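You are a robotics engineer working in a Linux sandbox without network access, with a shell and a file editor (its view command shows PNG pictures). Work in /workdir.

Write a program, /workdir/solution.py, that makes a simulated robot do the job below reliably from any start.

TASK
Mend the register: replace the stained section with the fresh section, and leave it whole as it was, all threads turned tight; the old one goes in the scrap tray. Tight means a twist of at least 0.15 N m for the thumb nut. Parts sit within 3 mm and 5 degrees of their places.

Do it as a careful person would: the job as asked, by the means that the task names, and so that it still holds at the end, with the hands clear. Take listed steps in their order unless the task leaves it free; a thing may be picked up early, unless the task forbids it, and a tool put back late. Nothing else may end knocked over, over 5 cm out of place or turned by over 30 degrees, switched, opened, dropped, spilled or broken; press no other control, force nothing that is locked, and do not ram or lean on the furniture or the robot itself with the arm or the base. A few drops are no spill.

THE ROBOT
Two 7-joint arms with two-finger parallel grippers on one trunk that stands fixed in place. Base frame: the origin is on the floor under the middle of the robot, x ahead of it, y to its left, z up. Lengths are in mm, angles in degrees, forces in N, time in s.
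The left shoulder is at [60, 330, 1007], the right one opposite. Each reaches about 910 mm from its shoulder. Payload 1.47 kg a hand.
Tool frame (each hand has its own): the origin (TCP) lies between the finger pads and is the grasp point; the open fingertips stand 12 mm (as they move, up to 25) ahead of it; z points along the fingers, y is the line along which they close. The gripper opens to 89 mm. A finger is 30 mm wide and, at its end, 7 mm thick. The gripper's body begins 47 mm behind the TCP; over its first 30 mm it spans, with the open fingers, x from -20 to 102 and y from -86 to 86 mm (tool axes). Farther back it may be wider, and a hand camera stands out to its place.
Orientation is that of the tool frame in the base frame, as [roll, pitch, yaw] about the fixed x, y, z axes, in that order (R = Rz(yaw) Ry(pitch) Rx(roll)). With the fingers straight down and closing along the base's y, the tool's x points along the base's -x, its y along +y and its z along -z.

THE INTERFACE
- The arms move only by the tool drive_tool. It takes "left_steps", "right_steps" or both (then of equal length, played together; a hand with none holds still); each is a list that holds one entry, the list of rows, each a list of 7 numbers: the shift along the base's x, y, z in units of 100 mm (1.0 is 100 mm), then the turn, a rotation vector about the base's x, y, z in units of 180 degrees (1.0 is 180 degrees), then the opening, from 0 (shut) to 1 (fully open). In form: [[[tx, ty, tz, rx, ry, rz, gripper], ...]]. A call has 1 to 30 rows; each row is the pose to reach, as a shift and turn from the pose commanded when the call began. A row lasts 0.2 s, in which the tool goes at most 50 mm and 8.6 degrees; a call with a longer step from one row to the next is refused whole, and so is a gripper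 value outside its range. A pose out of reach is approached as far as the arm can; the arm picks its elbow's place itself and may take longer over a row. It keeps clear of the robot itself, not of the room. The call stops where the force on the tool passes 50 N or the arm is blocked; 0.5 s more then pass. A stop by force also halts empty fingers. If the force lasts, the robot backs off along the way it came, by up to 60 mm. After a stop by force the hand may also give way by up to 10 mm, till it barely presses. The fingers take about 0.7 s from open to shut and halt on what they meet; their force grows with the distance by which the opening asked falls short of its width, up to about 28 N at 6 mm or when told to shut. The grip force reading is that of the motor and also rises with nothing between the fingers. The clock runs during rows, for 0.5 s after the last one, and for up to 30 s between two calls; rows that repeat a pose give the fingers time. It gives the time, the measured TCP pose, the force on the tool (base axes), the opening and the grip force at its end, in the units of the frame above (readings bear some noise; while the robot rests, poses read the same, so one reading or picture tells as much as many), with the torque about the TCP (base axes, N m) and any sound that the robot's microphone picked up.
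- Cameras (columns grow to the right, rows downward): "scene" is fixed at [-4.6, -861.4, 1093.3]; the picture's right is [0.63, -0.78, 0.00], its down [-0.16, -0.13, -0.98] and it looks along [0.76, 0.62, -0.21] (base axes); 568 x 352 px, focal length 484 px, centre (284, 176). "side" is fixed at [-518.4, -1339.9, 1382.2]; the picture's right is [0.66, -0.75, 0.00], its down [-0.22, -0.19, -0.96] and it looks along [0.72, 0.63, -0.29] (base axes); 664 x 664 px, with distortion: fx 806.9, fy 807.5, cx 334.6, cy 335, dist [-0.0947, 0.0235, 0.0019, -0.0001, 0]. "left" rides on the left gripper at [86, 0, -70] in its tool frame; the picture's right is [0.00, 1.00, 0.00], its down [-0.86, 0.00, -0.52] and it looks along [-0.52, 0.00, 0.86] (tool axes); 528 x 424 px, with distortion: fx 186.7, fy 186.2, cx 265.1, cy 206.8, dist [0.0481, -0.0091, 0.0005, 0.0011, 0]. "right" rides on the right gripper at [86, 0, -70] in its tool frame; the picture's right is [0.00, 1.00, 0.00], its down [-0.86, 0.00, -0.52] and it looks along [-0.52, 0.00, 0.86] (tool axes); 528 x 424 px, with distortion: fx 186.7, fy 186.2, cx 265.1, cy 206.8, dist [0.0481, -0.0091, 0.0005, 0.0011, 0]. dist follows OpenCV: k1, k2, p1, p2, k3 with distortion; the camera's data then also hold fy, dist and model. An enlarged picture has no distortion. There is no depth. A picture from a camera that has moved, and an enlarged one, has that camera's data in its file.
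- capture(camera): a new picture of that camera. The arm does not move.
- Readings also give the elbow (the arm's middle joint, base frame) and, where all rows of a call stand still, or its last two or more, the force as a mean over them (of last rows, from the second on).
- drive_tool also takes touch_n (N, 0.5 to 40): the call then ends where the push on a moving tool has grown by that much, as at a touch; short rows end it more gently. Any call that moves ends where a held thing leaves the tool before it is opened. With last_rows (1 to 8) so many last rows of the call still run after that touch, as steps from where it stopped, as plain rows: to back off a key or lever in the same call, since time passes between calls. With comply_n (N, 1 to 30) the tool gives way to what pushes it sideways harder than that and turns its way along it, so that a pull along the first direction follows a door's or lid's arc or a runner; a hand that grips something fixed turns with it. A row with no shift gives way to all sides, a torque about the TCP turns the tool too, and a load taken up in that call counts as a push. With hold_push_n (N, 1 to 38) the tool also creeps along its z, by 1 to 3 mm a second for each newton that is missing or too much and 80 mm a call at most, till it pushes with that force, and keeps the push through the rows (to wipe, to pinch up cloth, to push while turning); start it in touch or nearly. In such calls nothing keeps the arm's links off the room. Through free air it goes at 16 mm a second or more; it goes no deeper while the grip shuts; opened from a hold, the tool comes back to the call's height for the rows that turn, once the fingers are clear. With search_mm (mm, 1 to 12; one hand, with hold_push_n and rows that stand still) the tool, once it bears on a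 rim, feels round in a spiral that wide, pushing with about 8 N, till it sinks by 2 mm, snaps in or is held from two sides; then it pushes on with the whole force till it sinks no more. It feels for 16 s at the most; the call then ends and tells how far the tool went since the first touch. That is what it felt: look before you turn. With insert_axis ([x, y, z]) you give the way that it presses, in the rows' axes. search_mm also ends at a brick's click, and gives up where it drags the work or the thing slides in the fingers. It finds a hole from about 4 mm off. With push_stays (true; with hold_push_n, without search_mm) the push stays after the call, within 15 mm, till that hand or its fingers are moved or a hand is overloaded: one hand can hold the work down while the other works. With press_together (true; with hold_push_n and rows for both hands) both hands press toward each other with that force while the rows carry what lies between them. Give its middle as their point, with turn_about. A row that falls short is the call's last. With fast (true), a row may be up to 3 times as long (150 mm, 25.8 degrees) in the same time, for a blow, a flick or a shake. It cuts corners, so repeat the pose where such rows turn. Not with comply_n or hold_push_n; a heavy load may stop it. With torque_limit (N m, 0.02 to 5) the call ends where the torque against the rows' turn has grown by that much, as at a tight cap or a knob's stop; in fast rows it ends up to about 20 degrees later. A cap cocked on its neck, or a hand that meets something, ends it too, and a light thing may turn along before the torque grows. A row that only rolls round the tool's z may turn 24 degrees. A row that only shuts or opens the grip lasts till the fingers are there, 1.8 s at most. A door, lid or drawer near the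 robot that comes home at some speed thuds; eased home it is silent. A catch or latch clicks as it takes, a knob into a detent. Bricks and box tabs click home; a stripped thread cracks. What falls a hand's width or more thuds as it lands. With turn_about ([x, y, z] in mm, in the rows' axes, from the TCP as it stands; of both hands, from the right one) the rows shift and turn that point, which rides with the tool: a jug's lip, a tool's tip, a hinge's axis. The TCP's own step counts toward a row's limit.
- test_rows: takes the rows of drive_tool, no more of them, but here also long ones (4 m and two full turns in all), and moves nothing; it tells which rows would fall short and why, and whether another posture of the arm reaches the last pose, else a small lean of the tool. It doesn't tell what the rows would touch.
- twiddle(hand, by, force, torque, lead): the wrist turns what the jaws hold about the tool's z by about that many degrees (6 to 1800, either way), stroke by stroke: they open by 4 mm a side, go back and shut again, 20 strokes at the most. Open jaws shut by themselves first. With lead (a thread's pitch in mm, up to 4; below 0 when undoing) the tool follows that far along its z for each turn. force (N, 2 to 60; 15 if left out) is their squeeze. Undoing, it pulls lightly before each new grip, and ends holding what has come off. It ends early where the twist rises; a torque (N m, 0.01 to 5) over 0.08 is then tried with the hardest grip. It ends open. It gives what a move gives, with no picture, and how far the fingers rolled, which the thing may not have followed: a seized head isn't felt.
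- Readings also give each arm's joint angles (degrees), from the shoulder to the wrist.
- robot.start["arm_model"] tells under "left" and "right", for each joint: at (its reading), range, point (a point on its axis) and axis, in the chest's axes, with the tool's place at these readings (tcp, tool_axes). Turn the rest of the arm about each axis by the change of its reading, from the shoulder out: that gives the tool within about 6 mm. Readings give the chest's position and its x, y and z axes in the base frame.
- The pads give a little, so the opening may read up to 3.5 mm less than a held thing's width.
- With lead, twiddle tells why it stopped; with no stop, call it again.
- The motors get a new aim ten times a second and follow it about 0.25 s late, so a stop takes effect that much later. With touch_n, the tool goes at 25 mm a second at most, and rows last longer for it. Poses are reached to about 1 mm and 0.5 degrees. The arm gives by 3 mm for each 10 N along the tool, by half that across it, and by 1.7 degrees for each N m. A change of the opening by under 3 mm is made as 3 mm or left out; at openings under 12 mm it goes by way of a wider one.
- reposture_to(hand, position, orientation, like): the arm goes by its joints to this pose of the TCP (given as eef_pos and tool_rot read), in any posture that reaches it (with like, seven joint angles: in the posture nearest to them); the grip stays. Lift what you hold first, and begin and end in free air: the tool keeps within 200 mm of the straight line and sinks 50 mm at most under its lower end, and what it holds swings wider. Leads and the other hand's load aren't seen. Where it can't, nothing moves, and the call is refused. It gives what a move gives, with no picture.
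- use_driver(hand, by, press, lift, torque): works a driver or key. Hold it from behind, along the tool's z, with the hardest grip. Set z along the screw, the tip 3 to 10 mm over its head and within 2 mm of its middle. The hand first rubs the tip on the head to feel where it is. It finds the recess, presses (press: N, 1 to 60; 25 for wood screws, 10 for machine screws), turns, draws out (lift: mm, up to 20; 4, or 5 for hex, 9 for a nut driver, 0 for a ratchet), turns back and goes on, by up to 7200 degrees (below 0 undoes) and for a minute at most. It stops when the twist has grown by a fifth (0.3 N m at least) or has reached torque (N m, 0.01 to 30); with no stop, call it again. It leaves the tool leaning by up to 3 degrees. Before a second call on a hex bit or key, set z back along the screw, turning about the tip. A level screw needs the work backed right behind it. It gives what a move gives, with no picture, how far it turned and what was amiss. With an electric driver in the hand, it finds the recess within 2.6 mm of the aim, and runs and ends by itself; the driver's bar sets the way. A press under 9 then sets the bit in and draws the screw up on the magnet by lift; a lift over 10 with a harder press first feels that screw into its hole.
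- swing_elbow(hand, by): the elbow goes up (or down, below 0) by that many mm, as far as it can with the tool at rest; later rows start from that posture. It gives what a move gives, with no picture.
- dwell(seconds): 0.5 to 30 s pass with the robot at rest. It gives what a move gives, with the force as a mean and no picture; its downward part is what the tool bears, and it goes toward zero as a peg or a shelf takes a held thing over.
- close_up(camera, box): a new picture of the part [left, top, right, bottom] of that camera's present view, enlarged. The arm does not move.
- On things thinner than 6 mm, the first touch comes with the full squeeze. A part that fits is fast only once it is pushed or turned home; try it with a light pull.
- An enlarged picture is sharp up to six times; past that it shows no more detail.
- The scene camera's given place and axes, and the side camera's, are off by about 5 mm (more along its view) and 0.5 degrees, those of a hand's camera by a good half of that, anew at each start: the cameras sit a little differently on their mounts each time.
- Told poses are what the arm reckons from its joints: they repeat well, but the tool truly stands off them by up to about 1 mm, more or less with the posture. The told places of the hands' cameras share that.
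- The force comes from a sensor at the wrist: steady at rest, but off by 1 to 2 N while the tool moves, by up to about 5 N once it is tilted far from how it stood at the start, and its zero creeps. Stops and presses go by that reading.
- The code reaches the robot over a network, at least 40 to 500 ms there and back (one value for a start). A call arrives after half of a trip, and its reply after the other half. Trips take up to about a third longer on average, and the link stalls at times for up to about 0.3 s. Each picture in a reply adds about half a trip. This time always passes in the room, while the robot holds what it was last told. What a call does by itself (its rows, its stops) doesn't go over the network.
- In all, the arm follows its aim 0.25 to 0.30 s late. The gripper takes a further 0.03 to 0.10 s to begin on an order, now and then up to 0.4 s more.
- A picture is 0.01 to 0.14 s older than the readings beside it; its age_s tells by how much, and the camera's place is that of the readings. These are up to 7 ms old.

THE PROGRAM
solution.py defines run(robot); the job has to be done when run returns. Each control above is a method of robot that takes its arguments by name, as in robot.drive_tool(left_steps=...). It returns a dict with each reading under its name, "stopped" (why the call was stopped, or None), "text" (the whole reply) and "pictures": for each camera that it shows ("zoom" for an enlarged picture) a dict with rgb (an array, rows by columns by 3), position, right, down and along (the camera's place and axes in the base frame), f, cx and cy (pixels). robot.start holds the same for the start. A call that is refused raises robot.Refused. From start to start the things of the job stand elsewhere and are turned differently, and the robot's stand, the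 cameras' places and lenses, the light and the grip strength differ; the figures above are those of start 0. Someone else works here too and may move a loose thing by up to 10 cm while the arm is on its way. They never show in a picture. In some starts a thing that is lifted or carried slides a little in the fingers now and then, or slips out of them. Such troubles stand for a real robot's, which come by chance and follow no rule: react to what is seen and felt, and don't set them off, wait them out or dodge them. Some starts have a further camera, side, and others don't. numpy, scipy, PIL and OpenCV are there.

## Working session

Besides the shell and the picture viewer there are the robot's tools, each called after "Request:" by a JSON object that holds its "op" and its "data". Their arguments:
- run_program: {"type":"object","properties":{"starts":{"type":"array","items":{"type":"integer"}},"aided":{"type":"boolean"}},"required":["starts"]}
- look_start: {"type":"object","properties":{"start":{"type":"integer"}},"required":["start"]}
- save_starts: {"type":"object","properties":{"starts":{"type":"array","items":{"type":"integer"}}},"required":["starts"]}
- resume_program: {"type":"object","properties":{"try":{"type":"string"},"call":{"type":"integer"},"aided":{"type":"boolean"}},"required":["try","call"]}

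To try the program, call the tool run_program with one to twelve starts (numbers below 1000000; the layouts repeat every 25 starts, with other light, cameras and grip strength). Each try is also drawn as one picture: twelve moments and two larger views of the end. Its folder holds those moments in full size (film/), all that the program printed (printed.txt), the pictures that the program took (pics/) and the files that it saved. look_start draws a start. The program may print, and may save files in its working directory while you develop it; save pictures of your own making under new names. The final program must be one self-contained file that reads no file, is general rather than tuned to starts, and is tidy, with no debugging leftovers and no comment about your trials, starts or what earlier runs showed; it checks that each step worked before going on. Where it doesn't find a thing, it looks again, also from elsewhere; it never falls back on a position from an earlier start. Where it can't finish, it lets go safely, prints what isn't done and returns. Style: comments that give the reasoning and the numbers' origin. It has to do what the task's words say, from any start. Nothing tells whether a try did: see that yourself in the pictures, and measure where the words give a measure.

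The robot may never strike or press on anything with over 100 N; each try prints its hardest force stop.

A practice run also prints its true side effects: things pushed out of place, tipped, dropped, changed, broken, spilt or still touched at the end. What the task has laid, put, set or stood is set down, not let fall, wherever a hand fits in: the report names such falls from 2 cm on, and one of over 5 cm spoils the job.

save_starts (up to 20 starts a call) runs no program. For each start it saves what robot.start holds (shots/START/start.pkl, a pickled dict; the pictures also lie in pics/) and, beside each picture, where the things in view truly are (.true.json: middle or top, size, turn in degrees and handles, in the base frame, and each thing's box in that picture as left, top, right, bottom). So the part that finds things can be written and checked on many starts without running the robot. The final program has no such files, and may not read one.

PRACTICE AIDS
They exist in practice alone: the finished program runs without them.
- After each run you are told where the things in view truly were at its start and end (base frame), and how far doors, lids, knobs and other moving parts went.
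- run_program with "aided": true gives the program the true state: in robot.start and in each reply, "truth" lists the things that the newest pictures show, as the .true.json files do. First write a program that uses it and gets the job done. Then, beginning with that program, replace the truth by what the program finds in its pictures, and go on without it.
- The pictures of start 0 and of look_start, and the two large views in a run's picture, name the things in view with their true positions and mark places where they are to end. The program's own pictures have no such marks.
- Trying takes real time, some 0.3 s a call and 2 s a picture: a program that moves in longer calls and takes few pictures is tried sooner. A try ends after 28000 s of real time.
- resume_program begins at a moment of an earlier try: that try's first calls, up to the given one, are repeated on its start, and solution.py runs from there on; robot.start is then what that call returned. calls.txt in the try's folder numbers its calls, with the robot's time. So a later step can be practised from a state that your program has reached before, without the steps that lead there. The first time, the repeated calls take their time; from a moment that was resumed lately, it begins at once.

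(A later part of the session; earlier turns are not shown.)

```bash
cd /workdir && head -c 29000 src/e_bench.py
```

```text
# --------------------------------------------------------------------------- the bench

TRIES = 8
EASY_SPAN = 675.0           # from the shoulder: an upright hand works here with 35 mm to spare
PLAY = 6.0                  # between a thing and each open finger
STRAY = 130.0               # how far to look for a thing that someone may have moved by 100 mm


def room(thing, places, yaw, others):
    """Free space round the thing if it lay there. Tall neighbours count as nearer: the fingers widen upward."""
    return np.min([thing.apart(places, yaw, other, pose) - other.size[2] / 4 for other, pose in others], 0)


class Bench:
    """The things on the work board, and how they are found, picked up and set down."""

    def __init__(self, robot):
        self.robot = robot
        self.arms = [Arm(robot, "right"), Arm(robot, "left")]
        self.board = Thing("work board", (620, 330, 0), [Outline(rectangle(620, 330), 0, PALE, piece=40)])
        self.tray = Thing("scrap tray", (220, 100, 25), [Outline(rectangle(220, 100), 25, RED, RED)])
        self.board.blocks = [(0, 0, 620, 330, -1), (0, 0, np.inf, np.inf, -1 - BOARD_THICKNESS)]
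        self.tray.blocks = [(0, 0, 220, 100, TRAY_FLOOR), *((x, 0, 6, 100, 25) for x in (-107, 107)),
                            *((0, y, 220, 6, 25) for y in (-47, 47))]
        self.register = Thing("register", (170, 56, POST_TOP), [])
        self.cover = Thing("cover", (170, 56, 8), face("cover", 8, DARK) + holes(8))
        self.stained = Thing("stained section", (168, 55, 9), face("stained section", 9, ANY) + holes(9))
        self.fresh = Thing("fresh section", (168, 55, 9), face("fresh section", 9, ANY) + holes(9, (0, 0, -1)))
        # A nut has twelve flats, 23.2 mm across. Held 4 mm up, the fingertips stay off the cover.
        nut_shape = [Outline(circle(11.6), 11, ANY, BRASS), Outline(circle(3.3, n=8), 11, ANY)]
        self.nuts = [Thing("thumb nut", (24, 24, 11), nut_shape, 4, Pose(at(foot, NUT_SEAT))) for foot in POSTS]
        self.things = [self.register, self.tray, self.fresh, self.cover, self.stained, *self.nuts]
        self.posts = []
        self.reseat(self.stained, Pose(SECTION_SEAT * UP))
        self.reseat(self.cover, Pose(COVER_SEAT * UP))
        self.reserved = {}      # places kept free for things that are yet to be laid there
        self.blocked = []       # poses on the way to which the fingers have met something

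    def reseat(self, part, seat):
        """Note a part's seat in the register, or None, and what follows for how the register looks and is held."""
        part.seat = seat
        name, top = next(((plate.name, plate.seat.p[2] + plate.size[2])
                          for plate in (self.cover, self.stained, self.fresh) if plate.seat),
                         ("yellow section", SECTION_SEAT))
        self.posts = [Post(foot, top) for foot in POSTS]
        self.register.shape = face(name, top, DARK) + [post for post, nut in zip(self.posts, self.nuts) if not nut.seat]
        self.register.blocks = [(0, 0, 170, 56, top), *((x, y, 6, 6, POST_TOP) for x, y, _ in POSTS),
                                *((*nut.seat.p[:2], 24, 24, nut.seat.p[2] + 11) for nut in self.nuts if nut.seat)]
        # Unless both nuts hold it together, it has to be taken by its back board.
        self.register.grip_height = 30 if all(nut.seat for nut in self.nuts) else 2

    def use(self, arm):
        """One hand works over the board at a time."""
        for other in self.arms:
            if other is not arm:
                other.retire()
        return arm

    def nearest_arm(self, p):
        return min(self.arms, key=lambda arm: arm.span(p))

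    # ---- room

    def lying(self, *but):
        """The things that lie by themselves, each with its pose."""
        return [(thing, thing.pose) for thing in self.things if thing.pose and not thing.seat and thing not in but]

    def inside(self, places):
        """How far places lie within the board's ends, and within its sides."""
        return (self.board.size / 2 - np.abs(self.board.pose.inv()(places)))[..., :2]

    def merit(self, thing, places, yaw, arms, but=None):
        """How good these places are for the thing: roomy, well on the board and in easy reach, all in mm."""
        taken = self.lying(thing, but) + [item for item in self.reserved.items() if item[0] is not thing]
        space, inside = room(thing, places, yaw, taken), self.inside(places)
        extents = [thing.extent(self.board.pose.yaw + turn - yaw) for turn in (0, 90)]
        overhang = np.maximum(np.add(extents, 5) - inside, 0).sum(-1)
        unsafe = np.maximum(25 - inside.min(-1), 0) + np.maximum(10 - space, 0)
        too_far = np.array([np.maximum(arm.span(places) - EASY_SPAN, 0) for arm in arms])
        return (np.minimum(space, 20) + 0.5 * np.minimum(space, 40) - 0.3 * overhang - 8 * unsafe
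                - np.sum(0.3 * too_far + 3 * np.clip(too_far - 25, 0, 30), 0))

    def free_place(self, thing, near, yaws, arms, but=None):
        """The best pose on a grid over the board, and its merit; among equals, the nearest and the first yaw."""
        places = self.board.pose(box_corners(*(np.arange(-half, half, 5) for half in self.board.size[:2] / 2), [0]))
        merits = np.array([self.merit(thing, places, yaw, arms, but) - 0.3 * k for k, yaw in enumerate(yaws)])
        merits -= 0.06 * np.linalg.norm((places - near)[:, :2], axis=1)
        k, best = np.unravel_index(np.argmax(merits), merits.shape)
        return Pose(places[best], yaws[k]), merits[k, best]

    # ---- finding

    def survey(self):
        """Find the board and what lies on it, roughly, from about 300 mm over a bench of common height."""
        eyes = {}
        for x, y in (540, -45), (480, 60), (580, -150):
            for arm in sorted(self.arms, key=lambda arm: -arm.side * y):
                place = np.array([x, y + 155 * arm.side, 1030.0])
                # With the wrist near the end of its range, the camera looks ahead past the fingers.
                arm.travel(hand_pose(np.r_[place, arm.azimuth(place) + 28 * arm.side, 0, -14]))
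            views = [arm.view() for arm in self.arms]
            for thing in self.register, self.board, self.tray, self.fresh:
                if thing in eyes:
                    continue
                # The two cameras do not agree yet, so each is asked alone.
                pose, share, view = max(((*self.spot_from_afar(view, thing), view) for view in views),
                                        key=lambda found: found[1])
                if share < FOUND:
                    break
                thing.pose, eyes[thing] = pose, view.camera.p
            else:
                return self.feel_board(eyes)
        raise Mishap(f"the {thing.name} is not to be seen")

    def spot_from_afar(self, view, thing):
        """The register is the plainest to see, so its height tells the board from the table's edges."""
        ahead = 720, -60
        if thing is self.register:
            return spot([view], thing.shape, [at(ahead, z) for z in range(710, 791, 20)], 500, LEVEL)
        height = self.register.pose.p[2]
        if thing is self.board:
            return spot([view], thing.shape, [at(ahead, height + doubt) for doubt in (-10, 0, 10)], 250, LEVEL,
                        lambda pose: abs(pose.p[2] - height) < 18)
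        return spot([view], thing.shape, [self.board.pose.p, at(self.board.pose.p, height)], 400, LEVEL,
                    lambda pose: self.inside(pose.p).min() > -40)

    def feel_board(self, eyes):
        """Each hand touches a bare place; if they disagree, one has come down on something else.
        The things are then brought to that height along the lines from the eyes that saw them."""
        heights = []
        for arm in self.arms:
            place = self.free_place(self.nuts[0], self.board.pose.p + [-100, 70 * arm.side, 0], [0], [arm])[0].p
            arm.floor = place[2]
            heights.append(self.use(arm).feel_height(place, 25))
        if None in heights or np.ptp(heights) > 3:
            raise Mishap("the height of the work board is uncertain")
        for arm, height in zip(self.arms, heights):
            arm.floor = height
        for thing, eye in eyes.items():
            sight = thing.pose(thing.shape[0].z * UP) - eye
            thing.pose = thing.pose.shifted(sight / sight[2] * (np.mean(heights) - thing.pose.p[2]))

    def as_felt(self, arm, pose):
        """The arms reckon heights up to 1 mm apart; what lies on the board lies where this one felt it."""
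        return pose.level(arm.floor) if abs(pose.p[2] - arm.floor) < 2.5 and pose.tilt < 2.5 else pose

    def spot_near(self, views, thing, centres, radius, give=FLAT):
        """Search on and by the board, but not where the thing's twin or some other thing is known to be."""
        def allowed(pose):
            middle = pose(thing.size[2] / 2 * UP)
            return self.inside(middle).min() > -120 and all(other.depth(middle) < 0 for other, _ in self.lying(thing))

        return spot(views, thing.shape, centres, radius, give, allowed)

    def look(self, arm, thing):
        """Find the thing from where the hand is, where it lay or as far off as someone may have moved it."""
        view, last = arm.view(thing.corners(margin=22)), self.as_felt(arm, thing.pose)
        pose, share = fit([view], thing.shape, last, 10)
        reversed_pose, reversed_share = fit([view], thing.shape, pose.turned(180))
        if reversed_share > share + 0.08:
            pose, share = reversed_pose, reversed_share
        if share < SURE:
            other, other_share = self.spot_near([arm.view()], thing, [last.p], STRAY)
            if other_share > share and not other.close_to(pose, 3, 360 if thing in self.nuts else 3):
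                pose = other
            share = max(share, other_share)
        if share >= FOUND:
            thing.pose = pose
        return share >= FOUND

    def glance(self, arm, but):
        """Note if someone has moved one of the other things in view."""
        view = arm.view()
        for thing, last in self.lying(but):
            if not thing.lost and fit([view], thing.shape, last, 8)[1] < FOUND:
                pose, share = self.spot_near([view], thing, [last.p], STRAY)
                if share >= SURE:
                    thing.pose = pose

    def look_around(self, arm, centre, height, count, points=None):
        """Views of a place from several sides, by rolling the wrist from the nearer end of its range."""
        views = []
        for roll in np.linspace(-135, 135, count) * (1 if arm.roll() < 0 else -1):
            yaw = arm.mid_yaw(centre) + roll
            arm.travel(upright(at(centre, arm.floor + height) + 25 * heading(yaw), yaw))
            views.append(arm.view(points))
        return views

    def search(self, thing):
        """Look for a thing first where it was last, then over either half of the board and over its middle."""
        places = [thing.pose.p, *self.board.pose([[-160, 0, 0], [160, 0, 0], [0, 0, 0]])]
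        for _ in range(len(places) + 1):
            place = places.pop(0)
            arm = self.use(self.nearest_arm(place))
            views = self.look_around(arm, place, 190, 3)
            pose, share = self.spot_near(views, thing, [at(place, arm.floor)], 200)
            if share < 0.9:
                # It may have fallen onto or against something, or off the board. Freer fits have to show more.
                levels = [at(place, arm.floor + height) for height in np.arange(-BOARD_THICKNESS, POST_TOP, 15)]
                fallen, fallen_share = self.spot_near(views, thing, levels, 160, LEVEL if thing in self.nuts else FALLEN)
                if fallen_share - 0.08 > share:
                    pose, share = fallen, fallen_share - 0.08
            if share < FOUND:
                places.append(place)
            elif np.linalg.norm((pose.p - place)[:2]) > 70:     # too far off to be measured well
                places.insert(0, pose.p)
            else:
                thing.pose, thing.lost = self.as_felt(arm, pose), False
                return
        raise Mishap(f"the {thing.name} is not to be seen")

    def approach(self, thing, plan):
        """Hover over a thing until it is seen where it was expected. plan() gives an arm, the hand's pose
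        in the thing's axes and whatever else it decides; the last plan is returned, with that pose in base axes."""
        subject = self.register if thing.seat else thing

        def planned():
            if thing.seat:
                thing.pose = self.register.pose * thing.seat
            arm, hold, *rest = plan()
            return arm, thing.pose * hold, rest

        for _ in range(5):
            if subject.lost:
                self.search(subject)
            arm, pose, rest = planned()
            self.use(arm).travel(pose.nudged([0, 0, -60, 0, 0, 0]).shifted(30 * UP))
            self.glance(arm, subject)
            if not self.look(arm, subject):
                self.search(subject)
                self.use(arm).travel(pose.shifted(90 * UP))
            now_arm, now_pose, rest = planned()
            if now_arm is arm and now_pose.close_to(pose, 12, 10):
                return arm, now_pose, *rest
        raise Mishap(f"the {thing.name} does not stay in its place")

    def inspect(self, thing, arm=None):
        """Only look at a thing, with this or the nearer hand upright and lengthwise over it."""
        def plan():
            looker = arm or self.nearest_arm(thing.pose.p)
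            roll, holds = np.clip(looker.roll(), -60, 60), [upright(50 * UP, turn) for turn in (0, 180)]
            return looker, min(holds, key=lambda hold: abs(looker.roll(thing.pose * hold) - roll))

        return self.approach(thing, plan)[0]

    def calibrate(self, arm):
        """Learn how the camera sits on the hand: seen from four sides, the register must be in one place."""
        register = self.register
        self.inspect(register, arm)
        views = self.look_around(arm, register.pose.p, 140, 4, register.corners(margin=18))
        alone = [fit([view], register.shape, register.pose, 14)[0] for view in views]
        pose = Pose(np.mean([one.p for one in alone], 0), alone[0].yaw)
        mount = arm.mount.copy()
        mount[:3] += np.mean([view.camera.R.inv().apply(pose.p - one.p) for view, one in zip(views, alone)], 0)
        for _ in range(2):
            pose, share = fit(views, register.shape, pose, mount=mount)
        if share < SURE or not all(one.close_to(pose, 14, 4) for one in alone):
            raise Mishap(f"the {arm.name} camera's views of the register disagree")
        arm.mount, register.pose = mount, pose

    # ---- handling

    def fingers_fit(self, thing, hand, gap, play):
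        points = hand(finger_points(gap, play))
        return all(other.depth(points) < -0.5 for other, _ in [(self.board, None), *self.lying(thing)])

    def holds(self, thing, exact):
        """Grips across the thing, the plainest first: a cost, the roll that the pads give it, and the hand's pose on it.

        Far things are reached by leaning the hand, hemmed-in ones by taking them nearer an end or higher up,
        and sloping ones by canting the hand toward their slope. Not all of these set a thing down exactly."""
        if exact and thing.pose.tilt > 3:
            return
        slope = np.degrees(np.arcsin(thing.pose.R.apply([0, 1, 0])[2]))
        if thing in self.nuts:
            turns, alongs = range(0, 360, 30 if exact else 10), [0] if exact else [-10, 0, 10]
        else:
            turns, alongs = (0, 180), range(-40, 41, 20) if exact or thing is self.register else range(-60, 61, 20)
        skews = [slope - np.sign(slope) * cant for cant in (0, 10, 20, 30) if cant <= abs(slope)]
        grips = [(12 * abs(lean) + 0.3 * lean ** 2 + 5 * abs(along) + 0.5 * skew ** 2 + 120 * higher,
                  turn, along, lean, skew, higher)
                 for turn, along, lean, skew, higher in product(turns, alongs, range(-10, 31, 5), skews, (0, 3))]
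        low_edge = Pose([0, -np.sign(slope) * thing.size[1] / 2, thing.grip_height + 6])
        for cost, turn, along, lean, skew, higher in sorted(grips):
            roll = low_edge.nudged([0, 0, 0, -skew, 0, 0]) * low_edge.inv()
            point = at(along * heading(turn), thing.grip_height + higher)
            yield cost, roll, roll * tips_at(point, turn, lean, thing.size[1])

    def choose_hold(self, thing, goals=()):
        """The plainest grip that an arm can take now and keep at one of the goals: arm, hold, roll and goal."""
        least, choice = np.inf, None
        for cost, roll, hold in self.holds(thing, exact=bool(goals or thing.seat)):
            if cost > least:
                break
            pose = thing.pose * hold
            cost += 150 * sum(pose.close_to(other, 10, 8) for other in self.blocked)
            for arm, goal in product(self.arms, goals or [thing.pose]):
                stretch = max(arm.stretch(pose), arm.stretch(goal * hold))
                if stretch <= STRETCH_LIMIT:
                    rolls = np.array([arm.roll(pose), arm.roll(goal * hold)])
                    strain = max(stretch - 590, 0) + 2 * np.maximum(np.abs(rolls) - 150, 0).sum()
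                    total = cost + strain + 0.05 * (np.linalg.norm(pose.p - arm.hand.p) + abs(rolls[0] - arm.roll()))
                    if total < least and (thing.seat or self.fingers_fit(thing, pose, thing.size[1], PLAY)):
                        least, choice = total, (arm, hold, roll, goal)
        return choice

    def descend(self, arm, thing, pose, gap):
        """Come down to a pose at the thing, by touch from above its tallest neighbour; tells if that was cut short."""
        top = max(thing.corners()[:, 2].max() + 12, arm.floor + self.headroom(thing, thing.pose))
        arm.aim_gap = gap
        self.blocked.append(pose)
        arm.settle(pose.shifted((top - pose(finger_points(gap, 0))[:, 2].min()) * UP))
        touched = arm.lower(pose.p[2])
        if touched and arm.hand.p[2] > pose.p[2] + 3:
            thing.lost = thing.pose.tilt > 3
            raise Mishap(f"the fingers met something on their way to the {thing.name}")
        self.blocked.pop()
        return touched

    def reach_for(self, thing, goals=()):
        """Bring the open fingers down on either side of a thing; gives the arm and the goal that suits its grip."""
        def plan():
            choice = self.choose_hold(thing, goals) or self.choose_hold(thing)
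            if not choice:
                raise Mishap(f"the fingers cannot get at the {thing.name}")
            return choice

        arm, pose, roll, goal = self.approach(thing, plan)
        if goals and goal not in goals:
            raise Mishap(f"no hand reaches both the {thing.name} and its place")
        play = PLAY if arm.mount.any() else PLAY + 8        # wider while the camera is uncertain
        self.descend(arm, thing, pose, thing.size[1] + 2 * play)
        thing.pose = thing.pose * roll
        return arm, goal

    def check_shut(self, arm, thing):
        """The opening may read well under the thing's width: the pads give, and may hold it aslant."""
        if not 0.7 * thing.size[1] < arm.gap < thing.size[1] + 3:
            thing.lost = not thing.seat
            raise Mishap(f"the {thing.name} is not between the fingers")

    def pick(self, thing, goals=()):
        arm, goal = self.reach_for(thing, goals)
        arm.fingers(0)
        self.check_shut(arm, thing)
        self.lift(arm, thing)
        return arm, goal

    def lift(self, arm, thing):
        """Raise a gripped thing straight up until it is free of whatever it lay in."""
        grip = arm.hand.inv() * thing.pose
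        # The pads have centred it between them and turned it square to them.
        askew = wrap(grip.yaw, 30 if thing in self.nuts else 180)
        arm.grip = Pose(grip.p * [1, 0, 1], R=Rot.from_euler("z", -askew, degrees=True) * grip.R)
        arm.held = thing
        self.reseat(thing, None)
        rise = arm.floor + self.headroom(thing, thing.pose) - thing.corners()[:, 2].min()
        # The heaviest thing, the register, weighs under 3 N; much more means that it has caught.
        if arm.shift(max(rise, 8) * UP, step=5, touch_n=10):
            raise Mishap(f"the {thing.name} does not come free")
        self.check_grip(arm)

    def check_grip(self, arm):
        """See how the thing lies in the fingers, in which it may have slid. This takes a calibrated camera."""
        if not arm.mount.any():
            return
        thing, expected = arm.held, arm.hand * arm.grip
        view = arm.view(thing.corners(expected, margin=20), mask_load=False)
        give = FLAT if thing in self.nuts else HELD
        best_share = FOUND
        for slide, droop in product((0, -12, 12, -24, 24), (0,) if thing in self.nuts else (0, -12, 12)):
            pose, _ = fit([view], thing.shape, expected.nudged([slide, 0, 0, 0, droop, 0]), 6, give)
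            pose, share = fit([view], thing.shape, pose, 0, give)
            if share >= best_share:
                arm.grip, best_share = arm.hand.inv() * pose, share
            if share >= SURE:
                return

    def headroom(self, thing, pose):
        """How high over the board the thing has to be to pass this pose."""
        near = [other for other, place in self.lying(thing) if thing.apart(pose.p, pose.yaw, other, place) < 25]
        return 12 + max([0, *(other.corners()[:, 2].max() - self.board.pose.p[2] for other in near)])

    def carry(self, arm, goal):
        """Take the held thing to above its goal, no higher than need be, since it may slip."""
        thing, end = arm.held, arm.stance(arm.drawn_in(goal * arm.grip.inv()), roll=0)
        end[2] = arm.aim[2]
        stances = [arm.aim, *arm.route(end, 30)]
        poses = [hand_pose(stance) * arm.grip for stance in stances]
        hang = end[2] - min(thing.corners(pose)[:, 2].min() for pose in poses)
        needs = [arm.floor + hang + self.headroom(thing, pose) for pose in poses]
        for height, leg in groupby(zip(np.maximum(needs[:-1], needs[1:]), stances[1:]), key=lambda row: row[0]):
            if abs(height - arm.aim[2]) > 3:
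                arm.shift((height - arm.aim[2]) * UP, step=20)
            arm.play([np.r_[stance[:2], arm.aim[2], stance[3:]] for _, stance in leg])

    def let_go(self, arm):
        thing, arm.held = arm.held, None
        thing.pose = arm.hand * arm.grip
        self.reserved.pop(thing, None)
        arm.fingers(thing.size[1] + 9)      # the tray has room for little more
        arm.rise()

    def line_up(self, arm, goal):
        """Hold the thing exactly over its goal; gives the pose in which the hand will have it there."""
        self.carry(arm, goal)
        self.check_grip(arm)
        pose = goal * arm.grip.inv()
        arm.settle(Pose(at(pose.p, arm.aim[2]), R=pose.R))
        return pose

    def set_down(self, arm, goal):
        """Lower the held thing until it is felt to bear, only then open, and see that it lies there."""
        thing, goal = arm.held, self.as_felt(arm, goal)
        pose = self.line_up(arm, goal)
        if not arm.lower(pose.p[2] - 12) or arm.hand.p[2] > pose.p[2] + 12:
            raise Mishap(f"the {thing.name} does not come to rest where it should")
        self.let_go(arm)
        thing.lost = abs(thing.pose.p[2] - goal.p[2]) > 4
        thing.pose = thing.pose.level(goal.p[2])
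        if thing.lost or not self.look(arm, thing):
            thing.lost = True
            self.search(thing)

    def park(self, arm, arms=()):
        """Lay the held thing on a free place within reach of this arm and those."""
        now = arm.hand * arm.grip
        widest = 0 if arm.held in self.nuts else 90 if np.hypot(*arm.aim[4:]) < 12 else 30
        turns = [turn for turn in sorted(range(-widest, widest + 1, 15), key=abs)
                 if turn == 0 or abs(arm.roll() + turn) < 155]
        self.set_down(arm, self.free_place(arm.held, now.p, now.yaw + np.array(turns), {arm, *arms})[0])

    def shift_to(self, thing, goals):
        """Move a thing to one of these places on the board, unless something has been put there meanwhile."""
        self.fetch(thing, goals, lean=30)
        arm, goal = self.pick(thing, goals)
        if min(thing.apart(goal.p, goal.yaw, *other) for other in self.lying(thing)) < 5:
            raise Mishap(f"the place for the {thing.name} is taken")
        self.set_down(arm, goal)

    def choose_shove(self, thing):
        """Where to set both fingertips behind the thing, as upright and as near the middle of a side as reach
        and room allow, to slide it toward more of both. Gives the arm, its pose on the thing, the gap and the way."""
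        arm, heights = self.nearest_arm(thing.pose.p), thing.corners()[:, 2]
        flat, options = thing.pose.level(heights.min()), []
        holds = [tips_at(np.array([along * thing.size[0], 0, 4]), 0, 0, thing.size[1]) for along in (-0.3, 0, 0.3)]

        def promise(way):
            free = any(self.fingers_fit(thing, flat.shifted(way) * hold, thing.size[1], PLAY) for hold in holds)
            spaces = room(thing, np.linspace(flat.p, flat.p + way, 6), flat.yaw, self.lying(thing))
            crush = max(min(spaces[0], 0) - spaces.min(), 0)
            return self.merit(thing, flat.p + way, flat.yaw, [arm]) + 150 * free - 30 * crush - np.linalg.norm(way)

        for turn in 0, 90, 180, 270:
            ahead, breadth = flat.turned(turn), 2 * thing.extent(turn + 90)
            # The fingers' friction lets the way stray by 30 degrees.
            ways = [length * heading(ahead.yaw + stray) for length in (55, 90) for stray in (0, -15, 15, -30, 30)]
            merits, gap = np.array([promise(way) for way in ways]), max(0.28 * breadth, 12)
            for lean, aside in product(range(0, 56, 5), np.linspace(-0.33, 0.33, 9) * breadth):
                # Leaning fingers have to pass the thing's upper edge on their way down.
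                behind = 3 + (np.ptp(heights) - 3) * np.tan(np.radians(lean)) + 15 * np.cos(np.radians(lean))
                pose = ahead * tips_at(np.array([-thing.extent(turn) - behind, aside, 3.0]), 0, lean, gap)
                cost = 100 * max(arm.stretch(pose) - STRETCH_LIMIT, 0) + lean + abs(aside) - 10 * merits.max()
                cost += 0 if self.fingers_fit(thing, pose, gap, 0) else 5000
                options.append((cost, arm, thing.pose.inv() * pose, gap, ways[np.argmax(merits)]))
        return min(options, key=lambda option: option[0])[1:]

    def shove(self, thing):
        """Slide a thing that lies too far off, or too close to another, to be gripped."""
        arm, pose, gap, way = self.approach(thing, lambda: self.choose_shove(thing))
        if self.choose_hold(thing):     # from close by, there turns out to be no need
            return
        if self.descend(arm, thing, pose, gap):
            arm.shift(1.5 * UP)
        start = arm.hand.p
        arm.shift(way, step=5, touch_n=8)
        thing.pose, thing.lost = thing.pose.shifted(at(arm.hand.p - start, 0)), thing.pose.tilt > 3
        arm.shift(-0.08 * way + 6 * UP)
        arm.rise()

    def fetch(self, thing, goals, lean=0):
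        """Get a thing to lie level where a hand that leans no more than this can take it to a goal; gives that arm."""
        for _ in range(8):
            if thing.seat:
                thing.pose = self.register.pose * thing.seat
            elif thing.lost:
                self.search(thing)
            choice = self.choose_hold(thing, goals)
            if choice and choice[1].tilt > 179 - lean and thing.pose.tilt <= 3:
                return choice[0]
            if self.choose_hold(thing):
                arm, _ = self.pick(thing)
                self.park(arm, [self.nearest_arm(goal.p) for goal in goals if arm.span(goal.p) > EASY_SPAN + 30])
            else:
                self.shove(thing)
        raise Mishap(f"the {thing.name} cannot be brought within reach")

    # ---- setbacks

    def clear_hands(self):
        """Lay down what a failed step has left in a hand, and draw the fingers out of the work."""
        for arm in self.arms:
            if arm.held:
                self.park(arm)
            elif arm.aim_gap == 0:
                arm.fingers(arm.gap + 9)
            arm.rise()

    def persist(self, step, *arguments):
        for _ in range(TRIES):
            try:
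                self.clear_hands()
                return step(*arguments)
            except (Mishap, self.robot.Refused) as mishap:
                reason = str(mishap)
                print(f"Setback: {reason}.")
        raise Stuck(reason)

    def withdraw(self):
        """Leave with empty hands. A thing that cannot be laid on a free place is lowered where it is."""
        with suppress(Mishap, self.robot.Refused):
            self.clear_hands()
        for arm in self.arms:
        
```

```bash
cd /workdir && tail -n 18 src/e_bench.py; cat src/f_job.py
```

```text
                return step(*arguments)
            except (Mishap, self.robot.Refused) as mishap:
                reason = str(mishap)
                print(f"Setback: {reason}.")
        raise Stuck(reason)

    def withdraw(self):
        """Leave with empty hands. A thing that cannot be laid on a free place is lowered where it is."""
        with suppress(Mishap, self.robot.Refused):
            self.clear_hands()
        for arm in self.arms:
            with suppress(Mishap, self.robot.Refused):
                if arm.held:
                    arm.lower(arm.floor)
                    self.let_go(arm)
                arm.retire()


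# --------------------------------------------------------------------------- the job

STROKE = 270.0      # fits the wrist's range, and as a multiple of 30 leaves the nut's flats facing the pads
SEATED = 0.08       # twist that tells a seated nut from a running one: four times the sensor's noise
TIGHT = 0.21        # the 0.15 asked for, with room for that noise and for the friction of the push
WELL_TIGHT = 0.27   # leaves no doubt; a little over this, the pads slip round the nut
# Left alone, the register turns with a nut from a twist of 0.1 to 0.15 on, and each newton of push holds it
# for about 0.03 more. Arm and pads yield 0.6 mm to a newton, so to push, the hand is aimed this much too low.
LIGHT_PUSH, FIRM_PUSH = 2.5, 5.5


class Repair(Bench):
    def __init__(self, robot):
        super().__init__(robot)
        self.home = None    # where the register was found

    # ---- laying out

    def workable(self):
        """Both hands reach the register's middle upright, and one of them each post."""
        pose = self.register.pose
        return (all(arm.span(pose.p) < EASY_SPAN + 30 for arm in self.arms)
                and all(self.nearest_arm(p).span(p) < EASY_SPAN + 25 for p in pose(POSTS))
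                and self.inside(pose(POSTS)).min() > 15 and pose.close_to(pose.level(self.board.pose.p[2]), 3, 3))

    def draw_up_register(self):
        """Set the register crosswise between the arms, unless it stands well already."""
        register = self.register
        if register.lost:
            self.search(register)
        if not self.home or not self.workable():
            self.inspect(register)
            self.home = self.home or register.pose
        if self.workable():
            return
        crosswise = register.pose.yaw + wrap(90 - register.pose.yaw, 180)
        wishes = register, at((600, 0), 0), crosswise + np.array([0, -15, 15]), self.arms
        goal, merit = self.free_place(*wishes)
        best, best_merit = self.free_place(*wishes, but=self.fresh)
        if merit < best_merit - 20:         # the fresh section lies on the only good place
            goal = self.reserved[register] = best
            self.park(self.pick(self.fresh)[0])
        self.shift_to(register, [goal])

    def place_for_cover(self):
        pose = self.register.pose
        yaws = pose.yaw + np.array(sorted(range(-75, 91, 15), key=abs))
        places = [self.free_place(self.cover, pose.p, yaws, [arm]) for arm in self.arms]
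        return max(places, key=lambda found: found[1])[0]

    def lay_out(self):
        """Get the fresh section to hand, and keep the nuts from taking the room that the cover needs."""
        self.fetch(self.fresh, [self.register.pose])
        self.reserved[self.cover] = self.place_for_cover()

    def put_back(self):
        """Return the register to where it stood, or just beside that if the tray has come too near."""
        register = self.register
        if register.lost:
            self.search(register)
        shifts = box_corners(*[range(-30, 31, 5)] * 2, [0])
        space = room(register, self.home.p + shifts, self.home.yaw, self.lying(register))
        goal = self.home.shifted(shifts[np.argmax(np.minimum(space, 5) - 0.1 * np.linalg.norm(shifts, axis=1))])
        if not register.pose.close_to(goal, 20, 15):
            self.shift_to(register, [goal])

    # ---- turning the nuts

    def regrip(self, arm, nut, direction, shut=True):
        """Ease the push, open, roll the wrist back for a stroke in this direction, and shut on two flats again."""
        height = arm.floor + nut.seat.p[2] + nut.grip_height + tip_length(nut.size[1])
        yaw = arm.mid_yaw(nut.pose.p) - direction * STROKE / 2
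        goal = np.r_[at(nut.pose.p, height), yaw + wrap(arm.aim[3] - yaw, 30), 0, 0]
        stances = np.array([arm.aim, arm.aim, *arm.route(goal, 5), goal])
        stances[:, 2] = height
        wide = nut.size[1] + 9
        arm.play(stances, [arm.aim_gap] + [wide] * (len(stances) - 2) + [0 if shut else wide])
        if shut:
            self.check_shut(arm, nut)

    def turn_nut(self, arm, nut, by, push=0.0, **options):
        """Push, and roll the wrist with the nut along its thread; tells whether a limit ended that."""
        # A stop takes effect 0.3 s late, so the last turns go at half the pace that a row allows.
        rows = int(np.ceil(abs(by) / (22.5 if nut.seat.p[2] > NUT_SEAT + 1.5 else 12)))
        start, screw = arm.aim - [0, 0, push, 0, 0, 0], np.array([0, 0, THREAD_PITCH / 360, 1, 0, 0])
        stopped = arm.play([start + screw * angle for angle in np.linspace(0, by, rows + 1)], **options)
        nut.seat.p[2] = np.clip(nut.seat.p[2] + screw[2] * (arm.aim[3] - start[3]), NUT_SEAT, NUT_FREE)
        return stopped

    def tighten(self, arm, nut):
        """Turn a seated nut on in small steps; tells whether it came tight, or else still runs freely.

        A twist that stops growing means that the register turns along, so each new grip pushes harder."""
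        twists = []
        for push in FIRM_PUSH * np.array([1.0, 1.4, 1.8]):
            self.regrip(arm, nut, -1, shut=False)
            tare, height, tight = arm.twist, arm.aim[2], False
            arm.fingers(0)
            for more in [push] + [0.4] * 5:     # the pads creep down the nut as they turn it
                if not tight:
                    self.turn_nut(arm, nut, -12, more)
                    twists.append(arm.twist - tare)
                    tight = twists[-1] >= WELL_TIGHT or sum(twist >= TIGHT for twist in twists) >= 3
            arm.shift((height - arm.aim[2]) * UP)
            if tight or max(twists) < SEATED:
                return tight
        raise Mishap("a thumb nut does not take the full twist")

    def feel_nut(self, nut):
        """Feel how high the nut sits on its post, if it is there."""
        arm = self.inspect(nut)
        top = arm.feel_height(at(nut.pose.p, arm.floor + NUT_SEAT + nut.size[2]), 9)
        nut.lost = top is None
        self.reseat(nut, None if nut.lost else nut.seat.level(top - arm.floor - nut.size[2]))

    # ---- taking apart

    def take_nut_off(self, nut):
        if nut.seat:
            self.draw_up_register()
            self.unscrew(nut)
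        elif nut.lost:
            self.search(nut)
        if nut.pose.p[2] > self.board.pose.p[2] + 3:    # it has fallen onto something
            self.park(self.pick(nut)[0])

    def unscrew(self, nut):
        arm, _ = self.reach_for(nut)
        tare, seated = arm.weigh(), True
        for _ in range(18):     # twice the strokes that the thread is long
            self.regrip(arm, nut, 1)
            self.turn_nut(arm, nut, STROKE, FIRM_PUSH if seated else 0)
            seated = abs(arm.twist) > SEATED
            if nut.seat.p[2] >= NUT_FREE and not seated:
                # A free nut weighs 0.35 N; one that still holds lifts the register's end with over 1.6 N.
                arm.shift(3 * UP)
                if arm.weigh() - tare < 1.1:
                    nut.pose = Pose(arm.hand((tip_length(arm.gap) + nut.grip_height) * UP), arm.aim[3])
                    self.lift(arm, nut)
                    return self.park(arm)
        raise Mishap("a thumb nut does not come off")

    def take_cover_off(self):
        cover = self.cover
        if cover.seat:
            self.draw_up_register()
        elif cover.lost:
            self.search(cover)
        if cover.seat or room(cover, cover.pose.p, cover.pose.yaw, self.lying(cover)) < 5:
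            place = self.place_for_cover()
            self.shift_to(cover, [place, place.turned(180)])

    def scrapped(self):
        """Whether the stained section lies wholly inside the tray."""
        tray, stained = self.tray, self.stained
        return not stained.seat and np.all(np.abs(tray.pose.inv()(stained.corners())) < tray.size * [0.5, 0.5, 1])

    def scrap_stained(self):
        stained, tray = self.stained, self.tray
        if stained.seat:
            self.draw_up_register()
        elif stained.lost:
            self.search(stained)
        self.inspect(tray)
        goals = [tray.pose.turned(turn).shifted(TRAY_FLOOR * UP) for turn in (0, 180)]
        if not self.scrapped():
            self.fetch(stained, goals, lean=30)
            arm, goal = self.pick(stained, goals)
            if not tray.pose.close_to(goals[0], 12, 6):
                raise Mishap("the scrap tray has been moved")
            self.set_down(arm, goal)
            self.look(arm, tray)
        if not self.scrapped():
            raise Mishap("the stained section is not in the scrap tray")

    # ---- putting together

    def measure_posts(self, arm, indices):
        """Refine the register's pose by its posts, on which the layers lie with 0.8 mm of play."""
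        posts = [self.posts[k] for k in indices]
        views = arm.details([self.register.pose(at(post.foot, (post.z + POST_TOP) / 2)) for post in posts])
        pose, share = fit(views, posts, self.register.pose, 0, SNUG if len(posts) > 1 else np.r_[SNUG[:5], 0.01])
        if share >= FOUND:
            self.register.pose = pose
        return share

    def take_up(self, part, seats, indices):
        """Pick up a part for one of these seats. A load hides the posts, so the hand measures them first."""
        def goals():
            return [self.register.pose * seat for seat in seats]

        self.fetch(part, [], lean=30)       # it may have fallen against the register
        self.draw_up_register()
        arm = self.inspect(self.register, self.fetch(part, goals()))
        if not self.workable():
            raise Mishap("the register has been moved")
        self.measure_posts(arm, indices)
        return self.pick(part, goals())[0]

    def slip_over_posts(self, arm, goal):
        """Lower the held part over the posts to its goal. It may catch on their tips, and on a shoulder lower down."""
        pose = self.line_up(arm, goal)
        on_tips = pose.p[2] + arm.floor + POST_TOP - goal.p[2]
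        too_low, too_high = pose.p[2] - 4, min(on_tips - 2, pose.p[2] + 3.5)
        arm.lower(too_low - 3)
        for _ in range(3):
            if arm.hand.p[2] > too_high:
                arm.feel_for_hole()
        if not too_low < arm.hand.p[2] < too_high:
            raise Mishap(f"the {arm.held.name} does not go over the posts")

    def put_plate_on(self, plate, height):
        seat = Pose(height * UP)
        arm = self.take_up(plate, [seat], (0, 1))
        self.slip_over_posts(arm, self.register.pose * seat)
        self.let_go(arm)
        self.reseat(plate, seat)
        if not self.look(arm, self.register) or self.measure_posts(arm, (0, 1)) < 0.35:
            self.reseat(plate, None)
            plate.lost = True
            raise Mishap(f"the posts do not show through the {plate.name}")

    def start_nut(self, nut):
        """Set the nut on the plain end of its post, with the wrist wound back, and give it its first turn."""
        index = self.nuts.index(nut)
        seat = Pose(at(POSTS[index], NUT_FREE))
        arm = self.take_up(nut, [seat.turned(turn) for turn in (0, 120, 240)], [index])
        place = self.register.pose(seat.p)
        self.slip_over_posts(arm, Pose(place, (upright(place, arm.mid_yaw(place) + STROKE / 2) * arm.grip).yaw))
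        if np.hypot(*arm.grip.p[:2]) > 2.5:
            raise Mishap("the thumb nut has slid off the wrist's axis")
        arm.held = None
        self.reseat(nut, seat)
        self.turn_nut(arm, nut, -STROKE, LIGHT_PUSH)
        nut.pose = arm.hand * arm.grip
        return arm

    def put_nut_on(self, nut):
        if nut.seat:
            self.draw_up_register()
            self.feel_nut(nut)
        arm = self.reach_for(nut)[0] if nut.seat else self.start_nut(nut)
        for _ in range(18):     # twice the strokes that the thread is long
            self.regrip(arm, nut, -1)
            seated = self.turn_nut(arm, nut, -STROKE, LIGHT_PUSH, torque_limit=SEATED) or arm.twist > SEATED
            if seated and self.tighten(arm, nut) >= TIGHT:
                break
        else:
            raise Mishap("a thumb nut does not come tight")
        self.clear_hands()
        self.feel_nut(nut)
        if nut.lost or nut.seat.p[2] > NUT_SEAT + 2:
            self.take_nut_off(nut)
            raise Mishap("a thumb nut was not down on the cover")

    def steps(self):
        return [("look over the bench", self.survey),
                ("bring the register within reach", self.draw_up_register),
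                *((f"calibrate the {arm.name} camera", self.calibrate, arm) for arm in self.arms),
                ("bring the fresh section within reach", self.lay_out),
                ("take the first nut off", self.take_nut_off, self.nuts[0]),
                ("take the second nut off", self.take_nut_off, self.nuts[1]),
                ("take the cover off", self.take_cover_off),
                ("put the stained section in the scrap tray", self.scrap_stained),
                ("put the fresh section in", self.put_plate_on, self.fresh, SECTION_SEAT),
                ("put the cover on", self.put_plate_on, self.cover, COVER_SEAT),
                ("screw the first nut tight", self.put_nut_on, self.nuts[0]),
                ("screw the second nut tight", self.put_nut_on, self.nuts[1]),
                ("put the register back", self.put_back)]


def run(robot):
    job = Repair(robot)
    steps = job.steps()
    try:
        while steps:
            job.persist(*steps[0][1:])
            steps.pop(0)
        print("The register is mended.")
    except Stuck as reason:
        print(f"Giving up, because {reason}. Not done: {'; '.join(step[0] for step in steps)}.")
    job.withdraw()
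```

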